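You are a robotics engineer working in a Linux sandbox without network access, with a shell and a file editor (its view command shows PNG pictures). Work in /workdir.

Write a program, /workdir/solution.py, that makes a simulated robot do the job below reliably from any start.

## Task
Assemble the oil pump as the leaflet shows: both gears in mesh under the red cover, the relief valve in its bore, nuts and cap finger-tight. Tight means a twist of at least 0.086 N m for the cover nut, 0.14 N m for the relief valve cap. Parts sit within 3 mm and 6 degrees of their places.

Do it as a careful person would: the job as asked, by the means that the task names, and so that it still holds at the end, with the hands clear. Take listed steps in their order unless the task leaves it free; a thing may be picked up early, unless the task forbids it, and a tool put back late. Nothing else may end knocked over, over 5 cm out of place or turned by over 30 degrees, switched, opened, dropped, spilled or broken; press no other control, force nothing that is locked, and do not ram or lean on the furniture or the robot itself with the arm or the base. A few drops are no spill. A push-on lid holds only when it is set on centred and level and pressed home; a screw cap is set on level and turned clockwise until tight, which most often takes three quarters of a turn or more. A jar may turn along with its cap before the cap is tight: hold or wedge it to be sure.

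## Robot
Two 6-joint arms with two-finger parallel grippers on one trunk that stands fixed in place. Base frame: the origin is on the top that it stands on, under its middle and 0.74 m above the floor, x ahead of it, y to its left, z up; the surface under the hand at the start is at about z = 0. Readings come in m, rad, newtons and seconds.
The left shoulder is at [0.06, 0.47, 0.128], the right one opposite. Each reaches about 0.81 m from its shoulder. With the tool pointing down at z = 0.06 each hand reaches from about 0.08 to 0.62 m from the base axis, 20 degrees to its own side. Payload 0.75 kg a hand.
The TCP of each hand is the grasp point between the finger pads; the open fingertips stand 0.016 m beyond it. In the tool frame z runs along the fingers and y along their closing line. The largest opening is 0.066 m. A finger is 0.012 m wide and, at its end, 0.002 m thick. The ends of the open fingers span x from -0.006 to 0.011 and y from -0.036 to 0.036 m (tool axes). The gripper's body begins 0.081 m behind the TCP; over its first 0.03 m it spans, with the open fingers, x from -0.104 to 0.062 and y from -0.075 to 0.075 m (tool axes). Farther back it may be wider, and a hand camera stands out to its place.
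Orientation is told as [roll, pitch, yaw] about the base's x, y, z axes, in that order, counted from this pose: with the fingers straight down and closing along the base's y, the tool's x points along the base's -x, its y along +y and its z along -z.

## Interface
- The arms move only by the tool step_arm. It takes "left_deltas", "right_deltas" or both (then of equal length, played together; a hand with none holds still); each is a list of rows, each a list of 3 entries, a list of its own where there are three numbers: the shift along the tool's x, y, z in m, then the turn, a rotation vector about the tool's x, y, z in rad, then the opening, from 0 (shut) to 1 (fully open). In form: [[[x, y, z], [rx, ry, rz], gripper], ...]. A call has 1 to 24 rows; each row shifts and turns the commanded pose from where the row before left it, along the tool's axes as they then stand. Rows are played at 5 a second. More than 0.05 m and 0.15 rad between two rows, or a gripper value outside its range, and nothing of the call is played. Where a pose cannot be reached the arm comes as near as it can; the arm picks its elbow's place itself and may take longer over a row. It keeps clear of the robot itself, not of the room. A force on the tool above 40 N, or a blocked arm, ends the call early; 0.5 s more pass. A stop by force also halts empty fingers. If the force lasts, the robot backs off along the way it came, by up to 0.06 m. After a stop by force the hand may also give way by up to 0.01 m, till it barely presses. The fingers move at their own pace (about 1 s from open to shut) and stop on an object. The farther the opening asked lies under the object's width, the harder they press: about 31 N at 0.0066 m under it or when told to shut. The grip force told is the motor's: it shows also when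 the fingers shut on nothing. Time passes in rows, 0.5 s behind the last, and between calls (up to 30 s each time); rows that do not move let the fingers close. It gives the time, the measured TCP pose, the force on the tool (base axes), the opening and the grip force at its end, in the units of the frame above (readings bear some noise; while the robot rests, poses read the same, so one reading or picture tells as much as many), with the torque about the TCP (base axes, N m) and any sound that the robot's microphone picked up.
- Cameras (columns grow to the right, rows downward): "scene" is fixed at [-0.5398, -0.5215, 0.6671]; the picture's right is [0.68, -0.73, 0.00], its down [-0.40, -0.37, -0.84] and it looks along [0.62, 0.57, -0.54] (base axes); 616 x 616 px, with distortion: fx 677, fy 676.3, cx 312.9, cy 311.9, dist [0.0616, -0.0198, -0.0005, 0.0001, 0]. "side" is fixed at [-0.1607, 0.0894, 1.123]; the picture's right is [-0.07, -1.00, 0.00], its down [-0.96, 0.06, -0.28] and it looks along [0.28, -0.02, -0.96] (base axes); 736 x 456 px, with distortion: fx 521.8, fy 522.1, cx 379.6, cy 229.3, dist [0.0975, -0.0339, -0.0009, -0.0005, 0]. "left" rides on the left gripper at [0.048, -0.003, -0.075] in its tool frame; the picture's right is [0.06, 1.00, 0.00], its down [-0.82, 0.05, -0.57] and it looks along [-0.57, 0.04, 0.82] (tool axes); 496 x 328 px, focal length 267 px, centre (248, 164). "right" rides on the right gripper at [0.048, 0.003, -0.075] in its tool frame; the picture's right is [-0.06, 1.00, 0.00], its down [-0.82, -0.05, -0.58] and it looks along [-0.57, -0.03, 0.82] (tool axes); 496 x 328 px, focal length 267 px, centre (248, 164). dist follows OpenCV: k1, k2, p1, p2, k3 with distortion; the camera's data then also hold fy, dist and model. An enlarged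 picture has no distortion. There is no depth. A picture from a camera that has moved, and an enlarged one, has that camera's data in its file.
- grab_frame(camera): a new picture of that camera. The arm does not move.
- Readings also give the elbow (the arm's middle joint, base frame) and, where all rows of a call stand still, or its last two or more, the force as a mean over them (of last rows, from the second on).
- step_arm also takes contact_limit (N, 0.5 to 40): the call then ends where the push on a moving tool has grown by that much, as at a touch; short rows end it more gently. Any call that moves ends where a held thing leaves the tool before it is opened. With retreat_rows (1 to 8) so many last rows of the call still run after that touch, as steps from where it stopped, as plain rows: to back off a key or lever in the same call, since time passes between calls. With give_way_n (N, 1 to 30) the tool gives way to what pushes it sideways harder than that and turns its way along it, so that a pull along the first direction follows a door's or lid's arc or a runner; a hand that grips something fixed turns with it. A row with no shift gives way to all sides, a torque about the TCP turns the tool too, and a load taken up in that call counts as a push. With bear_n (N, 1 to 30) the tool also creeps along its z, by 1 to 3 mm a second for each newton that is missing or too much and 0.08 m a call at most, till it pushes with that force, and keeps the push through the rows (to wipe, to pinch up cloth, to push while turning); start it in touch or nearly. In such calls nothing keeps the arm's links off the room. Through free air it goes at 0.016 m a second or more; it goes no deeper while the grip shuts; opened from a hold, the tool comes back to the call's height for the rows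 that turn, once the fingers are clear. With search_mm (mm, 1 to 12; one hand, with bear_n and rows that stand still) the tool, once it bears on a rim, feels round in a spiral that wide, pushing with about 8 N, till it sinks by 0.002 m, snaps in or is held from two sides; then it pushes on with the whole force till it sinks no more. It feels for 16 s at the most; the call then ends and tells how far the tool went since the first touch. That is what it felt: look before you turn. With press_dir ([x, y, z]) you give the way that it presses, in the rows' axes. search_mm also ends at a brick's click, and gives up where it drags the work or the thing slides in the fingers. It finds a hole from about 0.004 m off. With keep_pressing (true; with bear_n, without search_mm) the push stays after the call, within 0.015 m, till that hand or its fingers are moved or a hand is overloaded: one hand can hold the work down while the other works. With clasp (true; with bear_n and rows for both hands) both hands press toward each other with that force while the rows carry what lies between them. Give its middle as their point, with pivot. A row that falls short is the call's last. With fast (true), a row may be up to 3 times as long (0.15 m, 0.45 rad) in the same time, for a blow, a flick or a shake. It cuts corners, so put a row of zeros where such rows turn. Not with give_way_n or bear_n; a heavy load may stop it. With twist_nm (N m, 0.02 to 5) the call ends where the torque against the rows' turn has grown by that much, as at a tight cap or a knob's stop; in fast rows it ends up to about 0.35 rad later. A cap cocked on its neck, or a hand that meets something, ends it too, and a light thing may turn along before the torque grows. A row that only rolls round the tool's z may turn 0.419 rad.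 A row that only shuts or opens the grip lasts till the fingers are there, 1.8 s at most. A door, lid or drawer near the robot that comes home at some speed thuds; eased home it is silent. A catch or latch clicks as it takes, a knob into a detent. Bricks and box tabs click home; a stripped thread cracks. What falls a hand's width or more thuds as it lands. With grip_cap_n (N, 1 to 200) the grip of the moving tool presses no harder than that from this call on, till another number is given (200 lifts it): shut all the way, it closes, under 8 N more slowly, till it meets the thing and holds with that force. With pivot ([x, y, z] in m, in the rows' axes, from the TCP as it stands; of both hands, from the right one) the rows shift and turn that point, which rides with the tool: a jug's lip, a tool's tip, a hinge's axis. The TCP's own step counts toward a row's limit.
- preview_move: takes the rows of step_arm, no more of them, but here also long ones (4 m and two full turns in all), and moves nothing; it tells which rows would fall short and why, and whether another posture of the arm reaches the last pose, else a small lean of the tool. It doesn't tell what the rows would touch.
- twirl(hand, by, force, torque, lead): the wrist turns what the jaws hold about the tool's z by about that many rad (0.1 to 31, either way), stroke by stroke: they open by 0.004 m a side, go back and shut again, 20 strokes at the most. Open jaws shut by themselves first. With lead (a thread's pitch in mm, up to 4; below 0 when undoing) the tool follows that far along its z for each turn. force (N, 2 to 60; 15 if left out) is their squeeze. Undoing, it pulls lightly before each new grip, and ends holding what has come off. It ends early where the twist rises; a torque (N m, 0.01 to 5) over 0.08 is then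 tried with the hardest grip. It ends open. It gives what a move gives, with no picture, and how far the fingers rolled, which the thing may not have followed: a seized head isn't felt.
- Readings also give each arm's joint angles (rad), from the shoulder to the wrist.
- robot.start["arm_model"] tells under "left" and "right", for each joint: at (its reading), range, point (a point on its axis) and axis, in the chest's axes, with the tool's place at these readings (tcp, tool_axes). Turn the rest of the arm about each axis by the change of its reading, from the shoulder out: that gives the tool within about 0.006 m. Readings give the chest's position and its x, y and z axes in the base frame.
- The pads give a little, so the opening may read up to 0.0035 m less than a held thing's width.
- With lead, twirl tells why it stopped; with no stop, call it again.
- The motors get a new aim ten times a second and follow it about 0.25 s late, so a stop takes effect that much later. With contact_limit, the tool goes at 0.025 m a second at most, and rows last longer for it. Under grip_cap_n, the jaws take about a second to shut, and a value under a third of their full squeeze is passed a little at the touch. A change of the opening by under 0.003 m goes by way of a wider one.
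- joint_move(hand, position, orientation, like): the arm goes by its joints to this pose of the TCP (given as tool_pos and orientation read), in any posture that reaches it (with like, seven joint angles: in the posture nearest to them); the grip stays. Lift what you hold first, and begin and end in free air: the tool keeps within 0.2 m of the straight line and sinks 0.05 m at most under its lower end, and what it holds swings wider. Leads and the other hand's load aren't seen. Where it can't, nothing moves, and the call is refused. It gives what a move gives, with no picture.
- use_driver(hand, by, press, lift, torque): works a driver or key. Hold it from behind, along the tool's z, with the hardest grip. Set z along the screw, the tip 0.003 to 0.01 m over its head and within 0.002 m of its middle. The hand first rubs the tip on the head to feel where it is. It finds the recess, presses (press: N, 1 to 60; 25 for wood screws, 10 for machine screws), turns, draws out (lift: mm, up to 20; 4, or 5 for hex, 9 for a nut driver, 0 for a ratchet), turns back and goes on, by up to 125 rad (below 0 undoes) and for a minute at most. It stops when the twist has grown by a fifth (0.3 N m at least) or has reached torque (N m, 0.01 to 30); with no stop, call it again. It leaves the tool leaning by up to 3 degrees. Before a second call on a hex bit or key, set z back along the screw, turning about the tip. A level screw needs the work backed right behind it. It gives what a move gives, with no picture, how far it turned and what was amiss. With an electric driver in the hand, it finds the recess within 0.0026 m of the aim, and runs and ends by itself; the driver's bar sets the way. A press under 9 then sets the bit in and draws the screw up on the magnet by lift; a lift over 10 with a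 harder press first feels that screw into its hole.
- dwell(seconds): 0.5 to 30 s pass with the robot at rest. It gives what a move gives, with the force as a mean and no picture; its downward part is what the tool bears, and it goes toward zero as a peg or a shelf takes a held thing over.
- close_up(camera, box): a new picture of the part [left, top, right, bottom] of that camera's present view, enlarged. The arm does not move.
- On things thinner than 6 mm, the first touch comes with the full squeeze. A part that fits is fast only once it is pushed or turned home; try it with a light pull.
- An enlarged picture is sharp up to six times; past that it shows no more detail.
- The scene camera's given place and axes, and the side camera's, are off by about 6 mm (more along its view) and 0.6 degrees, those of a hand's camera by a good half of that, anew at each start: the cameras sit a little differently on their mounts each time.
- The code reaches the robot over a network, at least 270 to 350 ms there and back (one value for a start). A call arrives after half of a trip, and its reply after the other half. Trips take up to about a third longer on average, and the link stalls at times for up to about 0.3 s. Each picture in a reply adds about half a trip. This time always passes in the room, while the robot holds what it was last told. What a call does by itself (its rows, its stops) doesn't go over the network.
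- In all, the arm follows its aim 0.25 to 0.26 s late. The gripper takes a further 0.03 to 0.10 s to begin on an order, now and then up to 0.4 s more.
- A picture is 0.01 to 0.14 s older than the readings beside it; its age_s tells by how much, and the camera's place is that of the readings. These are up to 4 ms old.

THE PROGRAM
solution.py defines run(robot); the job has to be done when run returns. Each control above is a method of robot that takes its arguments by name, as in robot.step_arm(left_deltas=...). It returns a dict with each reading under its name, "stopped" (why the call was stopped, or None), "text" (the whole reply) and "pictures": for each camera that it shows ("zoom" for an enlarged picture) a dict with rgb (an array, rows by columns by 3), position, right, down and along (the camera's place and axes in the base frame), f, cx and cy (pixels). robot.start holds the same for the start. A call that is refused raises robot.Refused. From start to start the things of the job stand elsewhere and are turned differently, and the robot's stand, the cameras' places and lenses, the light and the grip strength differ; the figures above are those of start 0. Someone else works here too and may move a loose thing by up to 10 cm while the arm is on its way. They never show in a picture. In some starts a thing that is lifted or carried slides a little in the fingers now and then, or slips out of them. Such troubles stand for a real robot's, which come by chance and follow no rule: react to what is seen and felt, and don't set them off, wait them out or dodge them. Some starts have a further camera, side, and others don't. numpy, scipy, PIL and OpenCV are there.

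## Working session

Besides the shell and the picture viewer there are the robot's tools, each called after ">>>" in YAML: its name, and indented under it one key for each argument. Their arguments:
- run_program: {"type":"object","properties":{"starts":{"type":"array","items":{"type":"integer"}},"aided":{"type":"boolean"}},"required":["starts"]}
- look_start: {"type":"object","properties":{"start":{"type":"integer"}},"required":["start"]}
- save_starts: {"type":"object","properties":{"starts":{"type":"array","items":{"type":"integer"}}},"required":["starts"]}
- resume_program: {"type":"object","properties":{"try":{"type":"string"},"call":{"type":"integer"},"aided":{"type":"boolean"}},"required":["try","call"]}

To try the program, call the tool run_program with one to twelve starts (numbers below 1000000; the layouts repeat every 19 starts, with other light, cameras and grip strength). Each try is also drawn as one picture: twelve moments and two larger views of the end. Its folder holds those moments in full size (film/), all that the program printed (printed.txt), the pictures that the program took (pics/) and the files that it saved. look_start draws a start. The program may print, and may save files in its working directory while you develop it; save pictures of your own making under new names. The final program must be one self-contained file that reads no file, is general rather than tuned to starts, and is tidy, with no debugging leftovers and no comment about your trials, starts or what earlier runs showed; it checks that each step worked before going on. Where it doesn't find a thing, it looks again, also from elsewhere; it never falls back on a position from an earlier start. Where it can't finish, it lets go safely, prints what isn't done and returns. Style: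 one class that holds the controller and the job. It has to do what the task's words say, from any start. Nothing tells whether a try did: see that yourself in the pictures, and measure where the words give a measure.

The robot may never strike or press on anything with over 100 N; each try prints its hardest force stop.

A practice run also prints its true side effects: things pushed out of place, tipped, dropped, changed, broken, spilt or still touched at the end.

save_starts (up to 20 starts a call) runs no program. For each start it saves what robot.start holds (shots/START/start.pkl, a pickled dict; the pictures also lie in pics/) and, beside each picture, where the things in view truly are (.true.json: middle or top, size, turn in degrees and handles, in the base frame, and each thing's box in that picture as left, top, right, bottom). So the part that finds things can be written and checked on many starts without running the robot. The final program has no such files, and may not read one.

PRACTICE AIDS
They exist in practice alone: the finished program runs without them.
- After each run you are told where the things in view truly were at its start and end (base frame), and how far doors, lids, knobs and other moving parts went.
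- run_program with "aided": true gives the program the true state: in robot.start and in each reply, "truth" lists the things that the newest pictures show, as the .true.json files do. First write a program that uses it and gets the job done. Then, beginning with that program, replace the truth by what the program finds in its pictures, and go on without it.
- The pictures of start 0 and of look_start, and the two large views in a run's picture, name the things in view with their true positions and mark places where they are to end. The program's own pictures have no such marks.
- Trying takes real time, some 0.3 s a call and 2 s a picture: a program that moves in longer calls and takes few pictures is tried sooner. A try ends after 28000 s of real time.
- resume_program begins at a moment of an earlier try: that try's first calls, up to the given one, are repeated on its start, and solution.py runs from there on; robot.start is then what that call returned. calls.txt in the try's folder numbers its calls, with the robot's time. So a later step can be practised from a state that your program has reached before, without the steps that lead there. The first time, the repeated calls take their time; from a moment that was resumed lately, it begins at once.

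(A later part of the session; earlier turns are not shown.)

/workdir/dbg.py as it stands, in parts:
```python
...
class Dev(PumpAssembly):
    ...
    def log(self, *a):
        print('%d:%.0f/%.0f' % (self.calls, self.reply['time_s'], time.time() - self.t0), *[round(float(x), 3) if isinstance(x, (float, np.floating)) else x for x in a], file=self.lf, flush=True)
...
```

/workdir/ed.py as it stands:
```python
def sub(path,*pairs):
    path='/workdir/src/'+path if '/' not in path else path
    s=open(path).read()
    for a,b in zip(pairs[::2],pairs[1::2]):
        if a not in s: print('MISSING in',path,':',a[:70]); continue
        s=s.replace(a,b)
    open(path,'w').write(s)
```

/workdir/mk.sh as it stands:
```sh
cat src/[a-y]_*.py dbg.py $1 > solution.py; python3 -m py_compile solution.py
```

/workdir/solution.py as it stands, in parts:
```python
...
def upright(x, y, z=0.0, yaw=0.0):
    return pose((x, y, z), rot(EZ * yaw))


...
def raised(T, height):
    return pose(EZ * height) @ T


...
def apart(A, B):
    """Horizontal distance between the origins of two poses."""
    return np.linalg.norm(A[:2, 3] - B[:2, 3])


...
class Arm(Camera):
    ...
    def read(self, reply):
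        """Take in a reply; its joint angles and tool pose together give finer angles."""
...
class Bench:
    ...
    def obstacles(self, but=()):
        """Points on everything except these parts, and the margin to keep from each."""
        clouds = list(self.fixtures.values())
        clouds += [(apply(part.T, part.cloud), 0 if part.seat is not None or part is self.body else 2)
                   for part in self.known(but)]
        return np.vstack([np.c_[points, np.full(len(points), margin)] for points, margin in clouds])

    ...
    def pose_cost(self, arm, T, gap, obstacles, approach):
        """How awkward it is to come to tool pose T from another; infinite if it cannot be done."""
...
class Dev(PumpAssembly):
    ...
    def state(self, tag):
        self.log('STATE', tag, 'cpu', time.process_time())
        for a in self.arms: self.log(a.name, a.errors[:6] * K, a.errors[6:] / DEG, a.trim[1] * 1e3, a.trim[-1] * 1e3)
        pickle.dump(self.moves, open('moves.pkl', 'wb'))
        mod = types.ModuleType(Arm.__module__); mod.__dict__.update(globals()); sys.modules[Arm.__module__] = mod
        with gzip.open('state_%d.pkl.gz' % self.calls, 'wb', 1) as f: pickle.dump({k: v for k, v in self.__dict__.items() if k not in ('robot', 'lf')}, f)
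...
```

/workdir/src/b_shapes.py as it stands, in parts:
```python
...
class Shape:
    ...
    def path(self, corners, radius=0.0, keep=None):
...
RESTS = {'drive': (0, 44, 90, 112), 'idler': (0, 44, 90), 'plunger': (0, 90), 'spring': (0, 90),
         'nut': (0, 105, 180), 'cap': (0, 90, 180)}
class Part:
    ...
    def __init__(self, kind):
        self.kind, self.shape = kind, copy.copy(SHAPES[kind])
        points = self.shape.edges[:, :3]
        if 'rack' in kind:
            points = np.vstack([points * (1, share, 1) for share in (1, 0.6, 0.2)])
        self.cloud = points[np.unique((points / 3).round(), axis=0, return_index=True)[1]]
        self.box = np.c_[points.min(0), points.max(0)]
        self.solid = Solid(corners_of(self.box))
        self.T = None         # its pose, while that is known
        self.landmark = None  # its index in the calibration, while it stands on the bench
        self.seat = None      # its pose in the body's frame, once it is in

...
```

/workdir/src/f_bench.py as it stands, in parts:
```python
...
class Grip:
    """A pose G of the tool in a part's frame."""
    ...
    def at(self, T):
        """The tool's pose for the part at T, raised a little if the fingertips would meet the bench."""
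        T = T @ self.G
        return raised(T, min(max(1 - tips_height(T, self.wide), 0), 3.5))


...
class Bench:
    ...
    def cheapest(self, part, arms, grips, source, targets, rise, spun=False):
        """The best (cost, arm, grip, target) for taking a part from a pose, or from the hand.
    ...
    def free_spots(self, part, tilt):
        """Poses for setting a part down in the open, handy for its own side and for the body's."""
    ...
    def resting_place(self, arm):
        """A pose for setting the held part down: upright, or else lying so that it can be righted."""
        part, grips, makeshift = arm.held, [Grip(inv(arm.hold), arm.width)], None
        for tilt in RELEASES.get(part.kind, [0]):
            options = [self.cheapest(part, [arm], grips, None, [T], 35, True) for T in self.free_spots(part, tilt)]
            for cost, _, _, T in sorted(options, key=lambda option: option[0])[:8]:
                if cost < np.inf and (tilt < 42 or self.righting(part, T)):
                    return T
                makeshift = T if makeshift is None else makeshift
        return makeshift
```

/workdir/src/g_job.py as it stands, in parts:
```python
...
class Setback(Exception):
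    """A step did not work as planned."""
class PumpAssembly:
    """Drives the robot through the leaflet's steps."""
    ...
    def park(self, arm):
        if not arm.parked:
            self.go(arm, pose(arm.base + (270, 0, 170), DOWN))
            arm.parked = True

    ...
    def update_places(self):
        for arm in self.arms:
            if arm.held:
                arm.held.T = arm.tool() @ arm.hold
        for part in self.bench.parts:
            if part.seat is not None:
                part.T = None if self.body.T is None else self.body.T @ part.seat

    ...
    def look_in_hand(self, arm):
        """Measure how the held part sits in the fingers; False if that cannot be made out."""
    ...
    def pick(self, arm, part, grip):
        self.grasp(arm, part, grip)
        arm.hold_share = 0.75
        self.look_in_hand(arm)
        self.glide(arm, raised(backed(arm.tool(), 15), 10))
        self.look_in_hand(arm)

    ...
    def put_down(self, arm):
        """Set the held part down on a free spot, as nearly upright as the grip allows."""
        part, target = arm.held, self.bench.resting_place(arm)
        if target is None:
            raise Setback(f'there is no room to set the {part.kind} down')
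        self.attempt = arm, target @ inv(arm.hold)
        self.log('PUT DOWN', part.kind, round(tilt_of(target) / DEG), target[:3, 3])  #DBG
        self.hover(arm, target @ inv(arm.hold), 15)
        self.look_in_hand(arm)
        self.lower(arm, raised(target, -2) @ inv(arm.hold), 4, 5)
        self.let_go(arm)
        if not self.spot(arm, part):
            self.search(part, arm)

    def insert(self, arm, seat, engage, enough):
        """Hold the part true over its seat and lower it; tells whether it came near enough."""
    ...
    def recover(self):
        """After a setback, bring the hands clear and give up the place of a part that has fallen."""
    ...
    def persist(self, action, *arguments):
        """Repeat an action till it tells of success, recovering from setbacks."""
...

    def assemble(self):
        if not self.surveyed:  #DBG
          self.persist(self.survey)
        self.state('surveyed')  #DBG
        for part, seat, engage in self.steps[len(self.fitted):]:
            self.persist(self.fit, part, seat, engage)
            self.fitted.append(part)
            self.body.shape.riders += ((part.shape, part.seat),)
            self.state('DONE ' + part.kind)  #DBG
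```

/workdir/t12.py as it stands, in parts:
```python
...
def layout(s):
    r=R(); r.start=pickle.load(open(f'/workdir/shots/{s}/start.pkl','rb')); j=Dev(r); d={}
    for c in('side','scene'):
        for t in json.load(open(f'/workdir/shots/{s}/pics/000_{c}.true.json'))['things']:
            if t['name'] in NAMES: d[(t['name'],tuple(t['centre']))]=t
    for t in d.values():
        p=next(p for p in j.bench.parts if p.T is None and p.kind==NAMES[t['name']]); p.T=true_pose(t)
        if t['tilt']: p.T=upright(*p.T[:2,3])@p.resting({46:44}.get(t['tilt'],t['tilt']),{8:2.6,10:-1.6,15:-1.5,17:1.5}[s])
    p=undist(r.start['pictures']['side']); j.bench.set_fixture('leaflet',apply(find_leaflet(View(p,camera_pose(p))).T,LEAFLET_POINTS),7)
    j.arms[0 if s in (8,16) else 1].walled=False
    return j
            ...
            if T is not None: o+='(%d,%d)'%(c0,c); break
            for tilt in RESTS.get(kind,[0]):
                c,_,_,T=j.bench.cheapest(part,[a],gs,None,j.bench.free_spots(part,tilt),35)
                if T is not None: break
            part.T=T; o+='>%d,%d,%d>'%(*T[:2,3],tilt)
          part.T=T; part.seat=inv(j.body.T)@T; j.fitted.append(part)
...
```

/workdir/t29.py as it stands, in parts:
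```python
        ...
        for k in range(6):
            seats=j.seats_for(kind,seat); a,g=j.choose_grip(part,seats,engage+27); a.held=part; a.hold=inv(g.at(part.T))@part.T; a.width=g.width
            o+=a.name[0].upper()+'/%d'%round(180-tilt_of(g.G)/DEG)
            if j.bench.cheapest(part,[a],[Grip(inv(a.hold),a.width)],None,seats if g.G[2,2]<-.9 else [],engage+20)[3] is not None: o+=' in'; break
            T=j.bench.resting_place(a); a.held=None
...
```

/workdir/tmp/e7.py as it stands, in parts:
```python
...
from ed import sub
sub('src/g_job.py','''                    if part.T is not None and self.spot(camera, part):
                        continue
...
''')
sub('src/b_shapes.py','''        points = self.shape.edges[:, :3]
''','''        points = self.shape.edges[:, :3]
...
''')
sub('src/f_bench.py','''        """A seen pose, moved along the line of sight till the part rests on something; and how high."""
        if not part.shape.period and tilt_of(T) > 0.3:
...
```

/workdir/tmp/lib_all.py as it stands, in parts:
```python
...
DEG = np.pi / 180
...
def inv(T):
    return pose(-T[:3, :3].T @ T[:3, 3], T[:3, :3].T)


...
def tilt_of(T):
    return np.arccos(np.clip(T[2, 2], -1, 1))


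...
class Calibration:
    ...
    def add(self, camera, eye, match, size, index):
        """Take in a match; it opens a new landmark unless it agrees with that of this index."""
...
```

```bash
cd /workdir && cat > tmp/e8.py <<'E'
import sys; sys.path.insert(0,'/workdir')
from ed import sub
sub('src/g_job.py','''        if target is None:
            raise Setback(f'there is no room to set the {part.kind} down')
''','','''        arm.hold_share = 0.75
        self.look_in_hand(arm)
''','''        arm.hold_share = 0.75
        self.look_in_hand(arm)
        part.source = part.T
''')
sub('src/f_bench.py','''[Grip(inv(arm.hold), arm.width)], None
''','''[Grip(inv(arm.hold), arm.width)], None
''','''        return makeshift
''','''        return part.source if makeshift is None else makeshift
''')
sub('src/b_shapes.py','''        self.seat = None ''','''        self.source = None    # the pose from which it was last picked up
        self.seat = None ''')
sub('/workdir/t12.py','LEAFLET_POINTS),7)','LEAFLET_POINTS),15); j.search=lambda *a:None','''            for tilt in RESTS.get(kind,[0]):
                c,_,_,T=j.bench.cheapest(part,[a],gs,None,j.bench.free_spots(part,tilt),35)
                if T is not None: break
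''','''            a.held=part; a.hold=inv(g.at(part.T))@part.T; a.width=g.width
            T=j.bench.resting_place(a); a.held=None; tilt=tilt_of(T)/DEG
''')
E
python3 tmp/e8.py; (timeout 560 python3 t12.py 0 > tmp/a0.txt 2>&1 & timeout 560 python3 t12.py 1 > tmp/a1.txt 2>&1; wait); sort -n tmp/a0.txt tmp/a1.txt | cut -c1-220
```

```text
0 3 dri:L(7,17) idl:L(7,9) cov:L(13,21) nut:R(10,13)l300 nut:R(11,10)r300 plu:R/15(17,13) spr:R(7,3) cap:R(7,3)r300
1 5 dri:L>80,99,0>R/15(16,5) idl:L>80,99,0>R/15(16,9) cov:R(13,23) nut:R(15,12)r300 nut:R/15(24,10)r300 plu:R/15(8,23) spr:R/15(7,11) cap:R/15(7,18)NOTURN
2 3 dri:R(7,6) idl:L(7,6) cov:L(12,18) nut:R(13,19)l300 nut:R(10,10)r300 plu:R(8,9) spr:R(7,3) cap:R(13,2)r300
3 5 dri:R(15,6) idl:L>120,0,0>R(7,7) cov:L>80,100,0>R/15(22,20) nut:R/36>239,-179,0>R(10,12)r300 nut:R/15(28,10)r300 plu:R(8,8) spr:R(7,2) cap:R(13,2)r300
4 4 dri:R/15(18,5) idl:L>140,0,0>R(7,6) cov:L>80,140,0>R/15(25,20) nut:R(11,11)r300 nut:R(12,12)r300 plu:R(15,12) spr:R(7,5) cap:R(7,7)r300
5 3 dri:L(7,6) idl:L(7,7) cov:L(10,17) nut:R(10,12)l300 nut:R/15(42,20)l300 plu:R(7,13) spr:R(10,7) cap:R(7,7)l300
6 3 dri:R(14,5) idl:R(19,8) cov:L/15(19,26) nut:R/15(12,13)r300 nut:R(10,10)r300 plu:R(37,9) spr:R(7,3) cap:R(7,3)r300
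7 3 dri:L(11,5) idl:L(7,8) cov:L/15(7,10) nut:R(10,17)l300 nut:L(14,10)l300 plu:R/15(8,25) spr:L(19,3) cap:L/15(14,5)l300
8 3 dri:R(20,7) idl:R(7,6) cov:R(10,21) nut:L(10,17)l120 nut:L(30,12)l300 plu:R(13,8) spr:L(7,12) cap:L(7,12)r300
9 5 dri:L>120,19,0>R(9,6) idl:R/15(17,5) cov:L/24>160,120,0>R/15(26,16) nut:R(10,11)r300 nut:R(10,11)r300 plu:R(7,11) spr:R/15(7,3) cap:R(7,5)r300
10 4 dri:L/60>220,180,0>L(7,5) idl:L(7,8) cov:L(12,15) nut:R(17,10)r300 nut:R/15(11,21)l300 plu:R(9,20) spr:R(7,14) cap:R/15(44,7)l300
11 3 dri:L/15(7,14) idl:R(12,6) cov:L/15(7,15) nut:R(10,10)r300 nut:R(11,12)r300 plu:R(18,8) spr:R(19,2) cap:R(7,2)r300
12 3 dri:L(7,9) idl:L(7,9) cov:L/15(7,11) nut:R(10,16)l300 nut:R(11,11)r300 plu:L(7,8) spr:R(14,11) cap:R(8,11)l300
13 3 dri:R(11,5) idl:L/15(7,15) cov:L/15(13,28) nut:R(16,13)r300 nut:R(24,10)r300 plu:R/15(7,13) spr:R(7,3) cap:R(7,3)r300
14 4 dri:R(9,7) idl:R(20,5) cov:L>120,100,0>R(18,5) nut:R/15(11,9)r300 nut:R(11,12)r300 plu:R(9,10) spr:R/15(8,2) cap:R(7,4)r300
15 3 dri:L/60>199,19,0>L(7,6) idl:L(7,7) cov:L/15(13,17) nut:L(12,12)l300 nut:L(26,10)l300 plu:L(15,10) spr:R/15(7,15) cap:R/15(9,15)l300
16 3 dri:R(7,6) idl:R(22,6) cov:R(11,17) nut:L(10,17)r180 nut:L(10,21)r300 plu:R/15(15,12) spr:L/15(21,10) cap:L/15(7,10)r300
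17 6 dri:L/60>207,38,44>L>160,39,0>R(13,6) idl:L>160,39,0>R(13,7) cov:L>220,60,0>R(23,16) nut:R/15(32,11)r300 nut:R/15(20,10)r300 plu:R(7,8) spr:R(19,2) cap:R(14,2)r300
18 3 dri:L(9,8) idl:L(21,6) cov:L/15(48,25) nut:R>119,0,0>L(11,10)l300 nut:R/15(11,25)l300 plu:L/15(16,12) spr:R/15(7,18) cap:R/15(37,26)l300
```

```bash
cd /workdir && grep -l "SETBACK" runs/0{1,2}*/log.txt | while read f; do grep -H "was not where" $f | head -2; done | sed 's/runs.//; s/.log.txt//' | cut -c1-100 | head -50
```

```text
018_start0:51:102/167 SETBACK the drive was not where it had been
018_start0:62:119/223 SETBACK the drive was not where it had been
019_start5:128:216/298 SETBACK the cover was not where it had been
023_start1:732:1333/1356 SETBACK the body was not where it had been
023_start3:81:165/162 SETBACK the idler was not where it had been
024_start8:84:155/302 SETBACK the idler was not where it had been
024_start9:80:198/378 SETBACK the drive was not where it had been
026_start0:109:228/430 SETBACK the idler was not where it had been
026_start17:546:951/1309 SETBACK the spring was not where it had been
026_start33:491:823/1197 SETBACK the spring was not where it had been
026_start33:502:847/1220 SETBACK the spring was not where it had been
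027_start19:105:205/549 SETBACK the drive was not where it had been
027_start19:124:272/877 SETBACK the drive was not where it had been
027_start23:120:258/478 SETBACK the idler was not where it had been
027_start23:641:1110/1450 SETBACK the spring was not where it had been
027_start24:527:1173/2013 SETBACK the spring was not where it had been
027_start26:61:125/369 SETBACK the drive was not where it had been
027_start26:295:641/1163 SETBACK the nut was not where it had been
027_start28:68:173/452 SETBACK the drive was not where it had been
027_start29:342:664/1578 SETBACK the plunger was not where it had been
027_start29:367:681/1661 SETBACK the plunger was not where it had been
027_start30:384:675/940 SETBACK the plunger was not where it had been
027_start35:198:346/542 SETBACK the nut was not where it had been
027_start37:310:732/1582 SETBACK the idler was not where it had been
027_start37:1281:2783/3821 SETBACK the cap was not where it had been
028_start19:51:112/298 SETBACK the drive was not where it had been
028_start19:374:702/995 SETBACK the plunger was not where it had been
028_start24:154:331/608 SETBACK the idler was not where it had been
028_start29:174:423/850 SETBACK the idler was not where it had been
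028_start29:178:430/865 SETBACK the idler was not where it had been
028_start36:477:952/1320 SETBACK the spring was not where it had been
028_start38:95:325/951 SETBACK the drive was not where it had been
028_start39:575:1055/1229 SETBACK the spring was not where it had been
028_start44:340:662/971 SETBACK the nut was not where it had been
028_start44:378:772/1087 SETBACK the nut was not where it had been
028_start46:168:392/1026 SETBACK the idler was not where it had been
028_start47:130:272/555 SETBACK the idler was not where it had been
```

```bash
cd /workdir && cat src/a_geom.py && sed -n 1,150p src/b_shapes.py
```

```text
"""Assemble the oil pump: gears, cover, nuts, relief plunger, spring and cap.

Lengths are in millimetres and angles in radians; a pose is a 4x4 matrix. The
readings of the arms are too coarse for these fits, so every grasp and every
insertion is steered by matching edge models of the parts to camera pictures.
"""
import copy
import functools
import itertools

import cv2
import numpy as np
from scipy.spatial import ConvexHull, cKDTree
from scipy.spatial.transform import Rotation

DEG = np.pi / 180
EX, EY, EZ = np.eye(3)


# ------------------------------------------------------------------ geometry

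def rot(vector):
    """Rotation matrix of a rotation vector."""
    return cv2.Rodrigues(np.asarray(vector, float))[0]


def rotvec(matrix):
    return Rotation.from_matrix(matrix[:3, :3]).as_rotvec()


def pose(position=(0, 0, 0), rotation=None):
    T = np.eye(4)
    T[:3, 3] = position
    if rotation is not None:
        T[:3, :3] = rotation
    return T


def upright(x, y, z=0.0, yaw=0.0):
    return pose((x, y, z), rot(EZ * yaw))


def inv(T):
    return pose(-T[:3, :3].T @ T[:3, 3], T[:3, :3].T)


def apply(T, points):
    return np.asarray(points, float) @ T[:3, :3].T + T[:3, 3]


def unit(v):
    return v / np.maximum(np.linalg.norm(v, axis=-1, keepdims=True), 1e-9)


def nudged(T, step):
    """T shifted by step[:3] and turned about its own origin by step[3:]."""
    return pose(T[:3, 3] + step[:3], rot(step[3:]) @ T[:3, :3])


def between(A, B):
    """The step that nudges pose A into pose B."""
    return np.r_[B[:3, 3] - A[:3, 3], rotvec(B[:3, :3] @ A[:3, :3].T)]


def raised(T, height):
    return pose(EZ * height) @ T


def backed(T, distance):
    """A tool pose drawn back along the fingers."""
    return T @ pose(-EZ * distance)


def yaw_of(T):
    return np.arctan2(T[1, 0], T[0, 0])


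def tilt_of(T):
    return np.arccos(np.clip(T[2, 2], -1, 1))


def wrap(angle, period=2 * np.pi):
    return (angle + period / 2) % period - period / 2


def apart(A, B):
    """Horizontal distance between the origins of two poses."""
    return np.linalg.norm(A[:2, 3] - B[:2, 3])


class Solid:
    """A convex body, given by its corners."""

    def __init__(self, corners):
        self.planes = np.unique(ConvexHull(corners).equations.round(5), axis=0)

    def outside(self, points):
        """How far points lie outside each of its faces."""
        return points @ self.planes[:, :3].T + self.planes[:, 3]

    def hides(self, points, eye):
        start, end = self.outside(points), self.outside(eye)
        cut = start / (start - end + 1e-9)
        enter = np.where(start > end, cut, 0).max(1, initial=0)
        return enter < np.where(start < end, cut, 1).min(1, initial=1)


def corners_of(*boxes):
    return np.array([corner for box in boxes for corner in itertools.product(*box)], float)


# -------------------------------------------------------------------- shapes

def ring(radius, x=0.0, y=0.0, corners=48):
    a = np.arange(corners) * 2 * np.pi / corners
    return np.c_[x + radius * np.cos(a), y + radius * np.sin(a)]


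def hexagon(across_flats):
    return ring(across_flats / np.sqrt(3), corners=6)


def hull(*outlines):
    points = np.vstack(outlines)
    return points[ConvexHull(points).vertices]


class Shape:
    """A part as its edges, for matching, and as a height map, for what it hides.

    An edge sample is a point, a tangent and a radius. With a radius it stands for
    the outline of a round rod about that point, which depends on the viewpoint.
    """
    CELL = 0.25

    def __init__(self, colour, reach, period, spacing):
        self.colour = colour
        self.reach = reach        # radius of a cylinder about z that holds the part
        self.period = period      # turn about z after which it looks the same; 0 if round
        self.spacing = spacing
        self.edges = np.zeros((0, 7))
        cells = int(2 * (reach + 1) / self.CELL)
        self.low = np.full((cells, cells), np.inf, np.float32)
        self.high = np.full((cells, cells), -np.inf, np.float32)
        self.height = 0.0
        self.riders = ()          # the shapes fitted to it, with their poses

    def line(self, start, end, radius=0.0):
        self.path(np.array([start, end], float), radius)

    def path(self, corners, radius=0.0, keep=None):
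        steps = np.diff(corners, axis=0)
        run = np.r_[0, np.cumsum(np.linalg.norm(steps, axis=1))]
        count = max(2, round(run[-1] / self.spacing))
        at = (np.arange(count) + 0.5) * run[-1] / count
        leg = np.searchsorted(run, at) - 1
        tangents = unit(steps[leg])
        points = corners[leg] + tangents * (at - run[leg])[:, None]
        rows = np.c_[points, tangents, np.full(count, radius)]
        self.edges = np.vstack([self.edges, rows if keep is None else rows[keep(points)]])

    def loop(self, outline, z, radius=0.0, keep=None):
        closed = np.vstack([outline, outline[:1]])
        self.path(np.c_[closed, np.full(len(closed), z)], radius, keep)

    def uprights(self, corners, z0, z1):
        for x, y in corners:
            self.line((x, y, z0), (x, y, z1))

    def rod(self, radius, z0, z1, x=0.0, y=0.0):
        for side in (radius, -radius):
            self.line((x, y, z0), (x, y, z1), side)

    def cells(self, outline):
        mask = np.zeros(self.low.shape, np.uint8)
        corners = (outline[:, ::-1] + self.reach + 1) / self.CELL - 0.5
        return cv2.fillPoly(mask, [np.round(corners * 16).astype(np.int32)], 1, shift=4)

    def fill(self, outline, z0, z1):
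        """Add material, a little undersize so that it does not hide its own edges."""
        mask = cv2.erode(self.cells(outline), np.ones((3, 3), np.uint8)) > 0
        self.low[mask] = np.minimum(self.low[mask], z0 + 0.2)
        self.high[mask] = np.maximum(self.high[mask], z1 - 0.2)
        self.height = max(self.height, z1)

    def bore(self, outline, floor):
        mask = cv2.dilate(self.cells(outline), np.ones((3, 3), np.uint8)) > 0
        self.high[mask] = np.minimum(self.high[mask], floor - 0.2)

    def contains(self, points):
        index = ((points[..., :2] + self.reach + 1) / self.CELL).astype(np.int32)
        np.clip(index, 0, len(self.low) - 1, out=index)
        cell = index[..., 0] * len(self.low) + index[..., 1]
        return (points[..., 2] > self.low.take(cell)) & (points[..., 2] < self.high.take(cell))

    def hides(self, points, eye):
        """Which points, given in the part's frame, it hides from the eye."""
        ray = unit(eye - points) + 1e-9
        box = np.array([[-self.reach, -self.reach, 0], [self.reach, self.reach, self.height]])
        cuts = (box[:, None] - points) / ray
        near = np.maximum(cuts.min(0).max(1), 0.5)
        far = np.minimum(cuts.max(0).min(1), np.linalg.norm(eye - points, axis=1))
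        hidden = far > near
        share = np.linspace(0, 1, 56) ** 1.6
        along = near[hidden, None] + (far - near)[hidden, None] * share
        probes = points[hidden, None] + ray[hidden, None] * along[..., None]
        hidden[hidden] = self.contains(probes).any(1)
        for rider, T in self.riders:
            hidden |= rider.hides(apply(inv(T), points), apply(inv(T), eye))
        return hidden


POCKET_X, STUD_X, TOWER_Y = 17.5, 49.0, 50.0
DECK_Z, POCKET_Z, STUD_Z, SHOULDER_Z, TOWER_Z = 48.0, 26.0, 77.0, 47.3, 58.0
TEETH_Z0, TEETH_Z1, COVER_Z = 14.1, 35.6, 14.0
HOUSING = hull(*[ring(r, s * x) for r, x in ((28.25, POCKET_X), (9, STUD_X)) for s in (1, -1)])


def body_shape():
    s = Shape('grey', 70, 2 * np.pi, 1.6)
    feet = [(x, y) for x in (54.2, -54.2) for y in (22.2, -22.2)]
    flange = [hull(ring(17 - less, 0, TOWER_Y), *[ring(10 - less, *f) for f in feet])
              for less in (1, 2.5)]
    s.fill(flange[0], 0, 7)
    s.loop(flange[1], 4.5, 2.7)
    s.fill(HOUSING, 0, DECK_Z)
    s.loop(HOUSING, DECK_Z)
    s.fill(np.array([[-13, -40], [13, -40], [11, TOWER_Y], [-11, TOWER_Y]]), 0, 36)
    for foot in feet:
        s.bore(ring(4.2, *foot), 0)
        s.loop(ring(4.4, *foot), 7.4)
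    for side in (1, -1):
        def own_half(points):
            return points[:, 0] * side > 0
        x = side * POCKET_X
        for radius, z, floor in ((22.3, DECK_Z, DECK_Z - 1.5), (21.5, DECK_Z - 1.5, POCKET_Z),
                                 (7.9, POCKET_Z, POCKET_Z - 2), (7.0, POCKET_Z - 2.3, 8)):
            s.bore(ring(radius, x), floor)
            s.loop(ring(radius, x), z, keep=own_half)
        s.rod(9.8, 12, DECK_Z - 3, side * STUD_X)
    s.rod(15.1, 12, SHOULDER_Z - 3, 0, TOWER_Y)
    s.spacing = 0.7
    for x in (STUD_X, -STUD_X):
        s.fill(ring(3.9, x), 0, STUD_Z - 1)
        s.fill(ring(3.2, x), 0, STUD_Z)
        s.rod(3.9, DECK_Z, STUD_Z - 2, x)
        s.loop(ring(3.9, x), DECK_Z)
        s.loop(ring(3.2, x), STUD_Z)
    s.rod(11, SHOULDER_Z + 1, TOWER_Z - 2, 0, TOWER_Y)
    for radius, z in ((14.6, SHOULDER_Z), (11, TOWER_Z - 2), (9.8, TOWER_Z)):
        s.fill(ring(radius, 0, TOWER_Y), 0, z)
        s.loop(ring(radius, 0, TOWER_Y), z)
    s.bore(ring(7.3, 0, TOWER_Y), 30)
    s.loop(ring(7.3, 0, TOWER_Y), TOWER_Z)
    return s


def gear_shape(drive):
    s = Shape('grey', 21, np.pi if drive else np.pi / 5, 1.0)
    tooth = np.array([[13.1, -1.8], [16.5, -2.3], [18.5, -1.8], [20.6, -0.6]])
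    tooth = np.vstack([tooth, tooth[::-1] * (1, -1)])
```

```bash
cd /workdir && cat > t32.py <<'E'
import glob,re,sys,numpy as np
for d in sorted(sum((glob.glob('runs/%s_*'%a) for a in sys.argv[1:]),[])):
    seen={};touched=set();plan=None;n=0
    for l in open(d+'/log.txt'):
        p=l.split()
        if ' PLAN ' in l: plan=p[2]
        if ' DRAG ' in l: plan='body'
        if len(p)>1 and p[1]=='gap': touched.add(plan)
        if len(p)>2 and p[1]=='TRUE' and p[2]!='other' and p[2] not in touched:
            v=np.array([float(x) for x in re.findall(r'-?\d+\.?\d*(?:e[-+]\d+)?',l[l.index('['):])])
            S=seen.setdefault(p[2],[])
            if len(S)>=(2 if p[2]=='nut' else 1) and min(np.linalg.norm((v-s)[:2]) for s in S)>15: print(d[5:],p[0],p[2],'plan',plan,S[-1],'->',v)
            S.append(v)
E
python3 t32.py 019 020 021 022 023 024 025 026 027 028 2>&1 | head -40
```

```text
023_start3 79:165/154 idler plan idler [236. 399.   0.  71.   0.] -> [272. 342.  -8.  35.  90.]
024_start8 82:155/289 idler plan idler [ 161. -123.    0.  -94.    0.] -> [  86. -112.    0.  -84.   90.]
026_start0 87:183/319 idler plan idler [ 85. 231.   0.  46.   0.] -> [131. 287. -15.  61.  46.]
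026_start17 227:447/593 spring plan cover [  81.   51.    0. -156.    0.] -> [ 48.  -4.  -2. -22.  90.]
027_start23 116:258/430 idler plan idler [ 297.  398.    0. -116.    0.] -> [ 245.  429.   -7. -139.   90.]
027_start26 51:125/252 drive plan drive [103. -30.   0. -17.   0.] -> [  43. -103.    0.   -4.   90.]
027_start26 111:299/663 nut plan drive [ 135. -171.    0.  -87.    0.] -> [212. -15.   0.  95.   0.]
027_start28 66:173/408 drive plan drive [250. 159.   0. -86.   0.] -> [287. 159.  -6. 113.  90.]
027_start35 192:346/525 nut plan nut [ 174.  275.    0. -115.    0.] -> [ 117.  291.    0. -113.    0.]
028_start19 48:112/242 drive plan drive [ 22. 153.   0. -53.   0.] -> [63. 74. -8. 94. 90.]
028_start24 88:195/353 idler plan drive [  5. 238.  -3. 112.   6.] -> [  9. 254.   0. 125.   0.]
028_start36 94:221/385 spring plan drive [  81.   51.    0. -156.    0.] -> [  49.   63.   -2. -101.   90.]
028_start38 51:130/289 drive plan drive [ 22. 153.   0. -53.   0.] -> [ 42. 257.   0. -77.  90.]
028_start46 91:229/574 idler plan drive [ 161. -125.   22.  -94.    1.] -> [149.   0.  59. -66.   0.]
028_start47 128:272/537 idler plan idler [ 140.  105.    0. -156.    0.] -> [ 71. 109.  -8.  87.  90.]
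```

```bash
cd /workdir && cat > tmp/e9.py <<'E'
import sys; sys.path.insert(0,'/workdir')
from ed import sub
s=open('src/g_job.py').read()
s=s[:s.index('    def assemble(self):')]+'''    def withdraw(self):
        """Set down what is held and bring both hands clear of the work."""
        self.recover()
        for arm in self.arms:
            if arm.held:
                self.put_down(arm)
        for arm in self.arms:
            self.park(arm)
        return True

    def assemble(self):
        """Take the leaflet's steps in their order, and tell what is left undone."""
        try:
            self.persist(self.survey)
            self.state('surveyed')  #DBG
            for part, seat, engage in self.steps:
                self.persist(self.fit, part, seat, engage)
                self.fitted.append(part)
                self.body.shape.riders += ((part.shape, part.seat),)
                self.state('DONE ' + part.kind)  #DBG
            print('The oil pump is assembled.')
        except Setback as setback:
            undone = ', '.join(part.kind for part, *_ in self.steps[len(self.fitted):])
            print(f'Not done: {undone}; {setback}.')
        try:
            self.persist(self.withdraw)
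        except Setback as setback:
            print(f'The hands are not clear: {setback}.')


def run(robot):
    PumpAssembly(robot).assemble()
'''
open('src/g_job.py','w').write(s)
E
python3 tmp/e9.py
cat > full.py <<'E'
def run(robot):
    j=Dev(robot)
    try: j.assemble()
    except Exception as e: print(repr(e)); j.log(traceback.format_exc())
    j.state('end')
E
cat > var.py <<'E'
class Var(Dev):
    """No side camera; the body's place is falsified twice."""
    def hover(self,arm,T,height):
        if self.body.T is not None and apart(T,self.body.T)<70 and len(self.fitted) in self.when and arm.held:
            self.when.remove(len(self.fitted))
            for _ in range(30):
                a=self.rng.uniform(0,7); S=upright(*(self.rng.uniform(40,100)*np.array([np.cos(a),np.sin(a)])))
                if self.bench.pose_cost(arm,raised(S@T,height),30,self.bench.obstacles([arm.held]),raised(S@T,height))<30: break
            self.body.T=S@self.body.T@upright(0,0,0,self.rng.uniform(-.4,.4)); self.body.landmark=None; self.update_places(); T=S@T; height+=20
            self.log('FAKEMOVE',S[:2,3])
        super().hover(arm,T,height)
def run(robot):
    seed=int(robot.start['pictures']['scene']['rgb'].sum())
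    del robot.start['pictures']['side']
    j=Var(robot); j.rng=np.random.default_rng(seed); j.when=[int(j.rng.integers(0,4)),int(j.rng.integers(4,8))] if seed%2 else []
    j.log('WATCHERS',len(j.watchers),j.when)
    try: j.assemble()
    except Exception as e: print(repr(e)); j.log(traceback.format_exc())
    j.state('end')
E
cat > fin.sh <<'E'
cat src/[a-y]_*.py | grep -v '#DBG$' > solution.py; python3 -m py_compile solution.py
E
sh mk.sh var.py; ls -d shots/*/ | wc -l; ls shots/*/pics/000_side.png | wc -l; grep -L "LEAFLET side" runs/02[4678]*/log.txt
```

```text
40
40
```

>>> run_program:
  starts: [48,49,50,51,52,53,54,55,56,57,58,60]
  aided: true

```text
start 48: the program ran to its end; ended at 1320 s after 711 calls; force stops 0; side effects: none; picture: runs/029_start48/film.png
truly, at the start (base frame, m): oil pump body middle [0.172, 0.052, 0.039], turned -84.0 degrees; drive gear middle [0.111, 0.313, 0.02], turned 88.0 degrees; idler gear middle [0.313, 0.318, 0.025], turned 16.0 degrees; pump cover middle [0.079, 0.215, 0.013], turned 165.0 degrees; relief plunger middle [0.028, -0.277, 0.018], turned -177.0 degrees; relief spring middle [0.207, -0.072, 0.014], turned -75.0 degrees; cover nut middle [0.052, -0.096, 0.006], turned 31.0 degrees; cover nut middle [0.157, -0.234, 0.006], turned -33.0 degrees; relief valve cap middle [0.109, -0.349, 0.017], turned 127.0 degrees; leaflet middle [0.382, -0.086, 0.133], turned -89.0 degrees; duct tape middle [0.5, -0.4, 0.024], turned -78.0 degrees
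truly, at the end (base frame, m): oil pump body middle [0.172, 0.054, 0.039], turned -83.0 degrees; drive gear middle [0.158, 0.07, 0.047], turned 67.0 degrees; idler gear middle [0.163, 0.035, 0.037], turned 109.0 degrees; pump cover middle [0.161, 0.052, 0.061], turned -82.0 degrees; relief plunger middle [0.211, 0.059, 0.052], turned -94.0 degrees; relief spring middle [0.211, 0.058, 0.062], turned -34.0 degrees; cover nut middle [0.167, 0.004, 0.067], turned 35.0 degrees; cover nut middle [0.154, 0.101, 0.067], turned 38.0 degrees; relief valve cap middle [0.21, 0.059, 0.065], turned -120.0 degrees; duct tape middle [0.5, -0.4, 0.024], turned -78.0 degrees; leaflet middle [0.382, -0.086, 0.133], turned -89.0 degrees
The oil pump is assembled.

start 49: the program ran to its end; ended at 988 s after 567 calls; force stops 0; side effects: none; picture: runs/029_start49/film.png
truly, at the start (base frame, m): oil pump body middle [0.203, -0.097, 0.039], turned -161.0 degrees; drive gear middle [0.279, 0.298, 0.035], turned 143.0 degrees; idler gear middle [0.203, 0.023, 0.025], turned 164.0 degrees; pump cover middle [0.04, 0.247, 0.013], turned 92.0 degrees; relief plunger middle [0.107, 0.082, 0.018], turned -33.0 degrees; relief spring middle [0.174, -0.326, 0.014], turned 67.0 degrees; cover nut middle [0.172, -0.228, 0.006], turned 131.0 degrees; cover nut middle [0.096, -0.2, 0.006], turned 173.0 degrees; relief valve cap middle [0.016, -0.151, 0.017], turned 121.0 degrees; leaflet middle [0.444, -0.047, 0.133], turned -104.0 degrees; duct tape middle [0.5, -0.45, 0.024], turned -78.0 degrees
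truly, at the end (base frame, m): oil pump body middle [0.201, -0.101, 0.039], turned -163.0 degrees; drive gear middle [0.215, -0.085, 0.047], turned -43.0 degrees; idler gear middle [0.181, -0.095, 0.037], turned 131.0 degrees; pump cover middle [0.198, -0.09, 0.061], turned -164.0 degrees; relief plunger middle [0.212, -0.138, 0.052], turned -32.0 degrees; relief spring middle [0.212, -0.137, 0.062], turned 118.0 degrees; cover nut middle [0.245, -0.076, 0.067], turned -87.0 degrees; cover nut middle [0.151, -0.104, 0.067], turned 119.0 degrees; relief valve cap middle [0.212, -0.138, 0.065], turned 145.0 degrees; duct tape middle [0.5, -0.45, 0.024], turned -78.0 degrees; leaflet middle [0.444, -0.047, 0.133], turned -104.0 degrees
The oil pump is assembled.

start 50: the program ran to its end; ended at 1077 s after 632 calls; force stops 0; side effects: none; picture: runs/029_start50/film.png
truly, at the start (base frame, m): oil pump body middle [0.193, 0.005, 0.039], turned 12.0 degrees; drive gear middle [0.279, 0.379, 0.035], turned -128.0 degrees; idler gear middle [0.101, 0.198, 0.025], turned -76.0 degrees; pump cover middle [0.101, 0.289, 0.013], turned 7.0 degrees; relief plunger middle [0.258, 0.131, 0.018], turned -104.0 degrees; relief spring middle [0.041, -0.094, 0.014], turned 72.0 degrees; cover nut middle [-0.003, -0.216, 0.006], turned -84.0 degrees; cover nut middle [0.099, -0.126, 0.006], turned 53.0 degrees; relief valve cap middle [0.275, -0.154, 0.017], turned -123.0 degrees; leaflet middle [0.455, 0.107, 0.133], turned -91.0 degrees; duct tape middle [0.5, -0.35, 0.024], turned -78.0 degrees
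truly, at the end (base frame, m): oil pump body middle [0.189, 0.008, 0.039], turned 14.0 degrees; drive gear middle [0.175, -0.008, 0.047], turned -106.0 degrees; idler gear middle [0.209, 0.001, 0.037], turned -135.0 degrees; pump cover middle [0.191, -0.004, 0.061], turned 14.0 degrees; relief plunger middle [0.18, 0.045, 0.052], turned -89.0 degrees; relief spring middle [0.18, 0.045, 0.062], turned 64.0 degrees; cover nut middle [0.239, 0.008, 0.067], turned 2.0 degrees; cover nut middle [0.144, -0.015, 0.067], turned -45.0 degrees; relief valve cap middle [0.18, 0.045, 0.065], turned 109.0 degrees; duct tape middle [0.5, -0.35, 0.024], turned -78.0 degrees; leaflet middle [0.455, 0.107, 0.133], turned -91.0 degrees
The oil pump is assembled.

start 51: the program ran to its end; ended at 1077 s after 614 calls; force stops 0; side effects: none; picture: runs/029_start51/film.png
truly, at the start (base frame, m): oil pump body middle [0.224, -0.1, 0.039], turned 79.0 degrees; drive gear middle [0.074, -0.065, 0.035], turned 68.0 degrees; idler gear middle [0.267, 0.253, 0.025], turned -91.0 degrees; pump cover middle [0.032, 0.268, 0.013], turned -39.0 degrees; relief plunger middle [0.105, -0.33, 0.018], turned 62.0 degrees; relief spring middle [0.214, -0.34, 0.014], turned -39.0 degrees; cover nut middle [0.265, -0.236, 0.006], turned 64.0 degrees; cover nut middle [0.004, -0.285, 0.006], turned 52.0 degrees; relief valve cap middle [0.111, -0.194, 0.017], turned -174.0 degrees; duct tape middle [0.5, -0.45, 0.024], turned -78.0 degrees; leaflet middle [0.431, -0.05, 0.133], turned -94.0 degrees
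truly, at the end (base frame, m): oil pump body middle [0.22, -0.105, 0.039], turned 79.0 degrees; drive gear middle [0.228, -0.124, 0.047], turned 169.0 degrees; idler gear middle [0.235, -0.09, 0.037], turned -137.0 degrees; pump cover middle [0.231, -0.108, 0.061], turned 79.0 degrees; relief plunger middle [0.182, -0.097, 0.052], turned 5.0 degrees; relief spring middle [0.182, -0.097, 0.062], turned -58.0 degrees; cover nut middle [0.222, -0.155, 0.068], turned -22.0 degrees; cover nut middle [0.24, -0.059, 0.067], turned -173.0 degrees; relief valve cap middle [0.182, -0.097, 0.065], turned 129.0 degrees; duct tape middle [0.5, -0.45, 0.024], turned -78.0 degrees; leaflet middle [0.431, -0.05, 0.133], turned -94.0 degrees
The oil pump is assembled.

start 52: the program ran to its end; ended at 1071 s after 633 calls; force stops 0; side effects: none; picture: runs/029_start52/film.png
truly, at the start (base frame, m): oil pump body middle [0.144, -0.109, 0.039], turned -71.0 degrees; drive gear middle [0.149, 0.015, 0.035], turned 153.0 degrees; idler gear middle [0.252, 0.035, 0.025], turned 119.0 degrees; pump cover middle [0.014, 0.268, 0.013], turned -47.0 degrees; relief plunger middle [0.249, -0.228, 0.018], turned 92.0 degrees; relief spring middle [0.046, -0.32, 0.014], turned 60.0 degrees; cover nut middle [0.17, -0.35, 0.006], turned -70.0 degrees; cover nut middle [0.02, -0.124, 0.006], turned -176.0 degrees; relief valve cap middle [0.153, -0.276, 0.017], turned 54.0 degrees; duct tape middle [0.5, -0.45, 0.024], turned -78.0 degrees
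truly, at the end (base frame, m): oil pump body middle [0.143, -0.112, 0.039], turned -72.0 degrees; drive gear middle [0.127, -0.099, 0.047], turned 33.0 degrees; idler gear middle [0.138, -0.132, 0.037], turned 22.0 degrees; pump cover middle [0.132, -0.116, 0.061], turned -72.0 degrees; relief plunger middle [0.18, -0.1, 0.052], turned -173.0 degrees; relief spring middle [0.179, -0.101, 0.062], turned 154.0 degrees; cover nut middle [0.148, -0.162, 0.067], turned -12.0 degrees; cover nut middle [0.117, -0.069, 0.067], turned 33.0 degrees; relief valve cap middle [0.18, -0.1, 0.065], turned -170.0 degrees; duct tape middle [0.5, -0.45, 0.024], turned -78.0 degrees
The oil pump is assembled.

start 53: the program ran to its end; ended at 1141 s after 622 calls; force stops 1, the hardest at 44 N; side effects: none; picture: runs/029_start53/film.png
truly, at the start (base frame, m): oil pump body middle [0.139, 0.136, 0.039], turned -126.0 degrees; drive gear middle [0.102, 0.312, 0.02], turned 98.0 degrees; idler gear middle [0.273, 0.376, 0.025], turned 24.0 degrees; pump cover middle [0.014, 0.3, 0.013], turned 97.0 degrees; relief plunger middle [0.172, -0.053, 0.018], turned 124.0 degrees; relief spring middle [-0.005, -0.179, 0.014], turned 25.0 degrees; cover nut middle [0.108, -0.008, 0.006], turned -121.0 degrees; cover nut middle [0.04, -0.093, 0.006], turned -117.0 degrees; relief valve cap middle [0.066, -0.267, 0.017], turned -18.0 degrees; leaflet middle [0.445, 0.03, 0.133], turned -87.0 degrees; duct tape middle [0.5, -0.35, 0.024], turned -78.0 degrees
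truly, at the end (base frame, m): oil pump body middle [0.139, 0.138, 0.039], turned -125.0 degrees; drive gear middle [0.139, 0.159, 0.047], turned 39.0 degrees; idler gear middle [0.119, 0.13, 0.037], turned 89.0 degrees; pump cover middle [0.129, 0.145, 0.061], turned -125.0 degrees; relief plunger middle [0.17, 0.115, 0.052], turned 2.0 degrees; relief spring middle [0.171, 0.115, 0.062], turned -149.0 degrees; cover nut middle [0.101, 0.104, 0.067], turned -104.0 degrees; cover nut middle [0.158, 0.185, 0.067], turned 162.0 degrees; relief valve cap middle [0.171, 0.116, 0.065], turned 107.0 degrees; duct tape middle [0.5, -0.35, 0.024], turned -78.0 degrees
The oil pump is assembled.

start 54: the program ran to its end; ended at 1027 s after 573 calls; force stops 0; side effects: none; picture: runs/029_start54/film.png
truly, at the start (base frame, m): oil pump body middle [0.147, -0.063, 0.039], turned 174.0 degrees; drive gear middle [0.028, -0.13, 0.035], turned -3.0 degrees; idler gear middle [0.22, -0.378, 0.025], turned 162.0 degrees; pump cover middle [0.217, -0.2, 0.013], turned 15.0 degrees; relief plunger middle [0.289, 0.049, 0.018], turned 157.0 degrees; relief spring middle [0.019, 0.075, 0.014], turned 88.0 degrees; cover nut middle [0.115, 0.102, 0.006], turned -16.0 degrees; cover nut middle [0.174, 0.275, 0.006], turned -115.0 degrees; relief valve cap middle [0.168, 0.148, 0.017], turned 9.0 degrees
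truly, at the end (base frame, m): oil pump body middle [0.146, -0.071, 0.039], turned 174.0 degrees; drive gear middle [0.164, -0.061, 0.047], turned 69.0 degrees; idler gear middle [0.13, -0.058, 0.037], turned 154.0 degrees; pump cover middle [0.147, -0.059, 0.061], turned 175.0 degrees; relief plunger middle [0.142, -0.11, 0.052], turned -78.0 degrees; relief spring middle [0.142, -0.11, 0.062], turned 83.0 degrees; cover nut middle [0.196, -0.065, 0.068], turned -120.0 degrees; cover nut middle [0.098, -0.055, 0.067], turned -93.0 degrees; relief valve cap middle [0.142, -0.109, 0.065], turned 128.0 degrees; door lever middle [0.511, -0.672, 0.281], turned to -0.0 degrees (shut 0.0, open 40.0)
truly, parts that move: door lever turns from 0 (shut) to 40 (open) degrees: -0 at the start, -0 to -0 on the way, -0 at the end
The oil pump is assembled.

start 55: the program ran to its end; ended at 1313 s after 708 calls; force stops 0; side effects: none; picture: runs/029_start55/film.png
truly, at the start (base frame, m): oil pump body middle [0.121, -0.161, 0.039], turned 156.0 degrees; drive gear middle [0.098, 0.16, 0.018], turned -96.0 degrees; idler gear middle [0.157, 0.283, 0.025], turned 51.0 degrees; pump cover middle [0.048, 0.21, 0.013], turned -116.0 degrees; relief plunger middle [0.202, -0.018, 0.018], turned 38.0 degrees; relief spring middle [0.081, 0.051, 0.014], turned -156.0 degrees; cover nut middle [0.234, -0.239, 0.006], turned -1.0 degrees; cover nut middle [0.201, -0.408, 0.006], turned 93.0 degrees; relief valve cap middle [0.213, -0.305, 0.017], turned -87.0 degrees; duct tape middle [0.5, -0.45, 0.024], turned -78.0 degrees
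truly, at the end (base frame, m): oil pump body middle [0.119, -0.175, 0.039], turned 155.0 degrees; drive gear middle [0.139, -0.172, 0.047], turned 50.0 degrees; idler gear middle [0.108, -0.157, 0.037], turned -83.0 degrees; pump cover middle [0.124, -0.164, 0.061], turned 154.0 degrees; relief plunger middle [0.102, -0.209, 0.052], turned 42.0 degrees; relief spring middle [0.102, -0.21, 0.062], turned -112.0 degrees; cover nut middle [0.168, -0.185, 0.068], turned -124.0 degrees; cover nut middle [0.079, -0.144, 0.067], turned 22.0 degrees; relief valve cap middle [0.102, -0.21, 0.065], turned 15.0 degrees; duct tape middle [0.5, -0.45, 0.024], turned -78.0 degrees; leaflet middle [0.391, -0.085, 0.133], turned -100.0 degrees
The oil pump is assembled.

start 56: the program ran to its end; ended at 1095 s after 595 calls; force stops 0; side effects: none; picture: runs/029_start56/film.png
truly, at the start (base frame, m): oil pump body middle [0.236, 0.107, 0.039], turned 83.0 degrees; drive gear middle [0.107, -0.017, 0.035], turned 92.0 degrees; idler gear middle [0.221, 0.411, 0.025], turned -96.0 degrees; pump cover middle [0.049, 0.327, 0.013], turned 33.0 degrees; relief plunger middle [0.135, -0.1, 0.018], turned 71.0 degrees; relief spring middle [-0.001, -0.163, 0.014], turned 48.0 degrees; cover nut middle [0.241, -0.292, 0.006], turned 48.0 degrees; cover nut middle [0.089, -0.251, 0.006], turned 167.0 degrees; relief valve cap middle [0.116, -0.341, 0.017], turned 83.0 degrees; leaflet middle [0.416, 0.158, 0.133], turned -90.0 degrees; duct tape middle [0.5, -0.35, 0.024], turned -78.0 degrees
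truly, at the end (base frame, m): oil pump body middle [0.234, 0.108, 0.039], turned 82.0 degrees; drive gear middle [0.243, 0.09, 0.047], turned 170.0 degrees; idler gear middle [0.248, 0.124, 0.037], turned -167.0 degrees; pump cover middle [0.245, 0.107, 0.061], turned 82.0 degrees; relief plunger middle [0.196, 0.114, 0.052], turned -9.0 degrees; relief spring middle [0.197, 0.114, 0.062], turned 167.0 degrees; cover nut middle [0.239, 0.058, 0.067], turned 174.0 degrees; cover nut middle [0.252, 0.156, 0.068], turned -150.0 degrees; relief valve cap middle [0.196, 0.114, 0.065], turned -121.0 degrees; duct tape middle [0.5, -0.35, 0.024], turned -78.0 degrees; leaflet middle [0.416, 0.158, 0.133], turned -90.0 degrees
The oil pump is assembled.

start 57: the program ran to its end; ended at 1016 s after 593 calls; force stops 0; side effects: none; picture: runs/029_start57/film.png
truly, at the start (base frame, m): oil pump body middle [0.149, -0.045, 0.039], turned 102.0 degrees; drive gear middle [0.022, 0.153, 0.035], turned -53.0 degrees; idler gear middle [0.085, 0.231, 0.025], turned 46.0 degrees; pump cover middle [0.136, 0.121, 0.013], turned -46.0 degrees; relief plunger middle [0.048, -0.053, 0.018], turned 72.0 degrees; relief spring middle [0.148, -0.169, 0.014], turned 110.0 degrees; cover nut middle [0.16, -0.221, 0.006], turned 169.0 degrees; cover nut middle [0.317, -0.23, 0.006], turned -13.0 degrees; relief valve cap middle [0.047, -0.245, 0.017], turned 1.0 degrees; duct tape middle [0.5, -0.45, 0.024], turned -78.0 degrees; leaflet middle [0.423, 0.072, 0.133], turned -98.0 degrees
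truly, at the end (base frame, m): oil pump body middle [0.148, -0.051, 0.039], turned 99.0 degrees; drive gear middle [0.162, -0.066, 0.047], turned 159.0 degrees; idler gear middle [0.156, -0.031, 0.037], turned 94.0 degrees; pump cover middle [0.159, -0.049, 0.061], turned 99.0 degrees; relief plunger middle [0.11, -0.057, 0.052], turned 147.0 degrees; relief spring middle [0.11, -0.056, 0.062], turned 67.0 degrees; cover nut middle [0.152, 0.0, 0.067], turned 86.0 degrees; cover nut middle [0.168, -0.097, 0.067], turned -34.0 degrees; relief valve cap middle [0.11, -0.057, 0.065], turned -84.0 degrees; duct tape middle [0.5, -0.45, 0.024], turned -78.0 degrees; leaflet middle [0.423, 0.072, 0.133], turned -98.0 degrees
The oil pump is assembled.

start 58: the program ran to its end; ended at 1476 s after 874 calls; force stops 0; side effects: none; picture: runs/029_start58/film.png
truly, at the start (base frame, m): oil pump body middle [0.045, -0.3, 0.039], turned -169.0 degrees; drive gear middle [0.123, 0.179, 0.035], turned 133.0 degrees; idler gear middle [0.328, 0.267, 0.025], turned 109.0 degrees; pump cover middle [0.147, 0.014, 0.013], turned -90.0 degrees; relief plunger middle [0.233, -0.04, 0.018], turned 52.0 degrees; relief spring middle [0.171, -0.253, 0.014], turned 118.0 degrees; cover nut middle [0.231, -0.192, 0.006], turned 90.0 degrees; cover nut middle [0.27, -0.044, 0.006], turned -165.0 degrees; relief valve cap middle [0.111, -0.117, 0.017], turned -32.0 degrees; duct tape middle [0.5, -0.35, 0.024], turned -78.0 degrees; leaflet middle [0.416, -0.002, 0.133], turned -96.0 degrees
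truly, at the end (base frame, m): oil pump body middle [0.044, -0.275, 0.039], turned -171.0 degrees; drive gear middle [0.059, -0.26, 0.047], turned 54.0 degrees; idler gear middle [0.024, -0.266, 0.037], turned -54.0 degrees; pump cover middle [0.042, -0.263, 0.061], turned -171.0 degrees; relief plunger middle [0.05, -0.313, 0.052], turned 74.0 degrees; relief spring middle [0.05, -0.312, 0.062], turned 166.0 degrees; cover nut middle [-0.007, -0.271, 0.068], turned -14.0 degrees; cover nut middle [0.09, -0.256, 0.067], turned 177.0 degrees; relief valve cap middle [0.05, -0.313, 0.065], turned -11.0 degrees; duct tape middle [0.5, -0.35, 0.024], turned -78.0 degrees
The oil pump is assembled.

start 60: the program ran to its end; ended at 2091 s after 1334 calls; force stops 0; side effects: none; picture: runs/029_start60/film.png
truly, at the start (base frame, m): oil pump body middle [0.094, -0.198, 0.039], turned 147.0 degrees; drive gear middle [0.085, -0.016, 0.035], turned 67.0 degrees; idler gear middle [0.236, 0.399, 0.025], turned 71.0 degrees; pump cover middle [0.129, 0.204, 0.013], turned 170.0 degrees; relief plunger middle [0.272, -0.032, 0.018], turned 49.0 degrees; relief spring middle [0.143, -0.085, 0.014], turned -3.0 degrees; cover nut middle [0.119, -0.362, 0.006], turned 52.0 degrees; cover nut middle [0.39, -0.204, 0.006], turned 2.0 degrees; relief valve cap middle [0.235, 0.025, 0.017], turned -41.0 degrees; leaflet middle [0.447, 0.059, 0.133], turned -80.0 degrees; duct tape middle [0.5, -0.35, 0.024], turned -78.0 degrees
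truly, at the end (base frame, m): oil pump body middle [0.093, -0.199, 0.039], turned 146.0 degrees; drive gear middle [0.114, -0.199, 0.047], turned -168.0 degrees; idler gear middle [0.084, -0.18, 0.037], turned 118.0 degrees; pump cover middle [0.099, -0.189, 0.061], turned 146.0 degrees; relief plunger middle [0.072, -0.231, 0.052], turned -6.0 degrees; relief spring middle [0.072, -0.23, 0.062], turned -42.0 degrees; cover nut middle [0.058, -0.162, 0.067], turned -77.0 degrees; cover nut middle [0.14, -0.216, 0.067], turned -135.0 degrees; relief valve cap middle [0.219, -0.24, 0.017], turned -61.0 degrees; duct tape middle [0.5, -0.35, 0.024], turned -78.0 degrees; leaflet middle [0.447, 0.059, 0.133], turned -80.0 degrees
Not done: cap; the cap did not go in.
```

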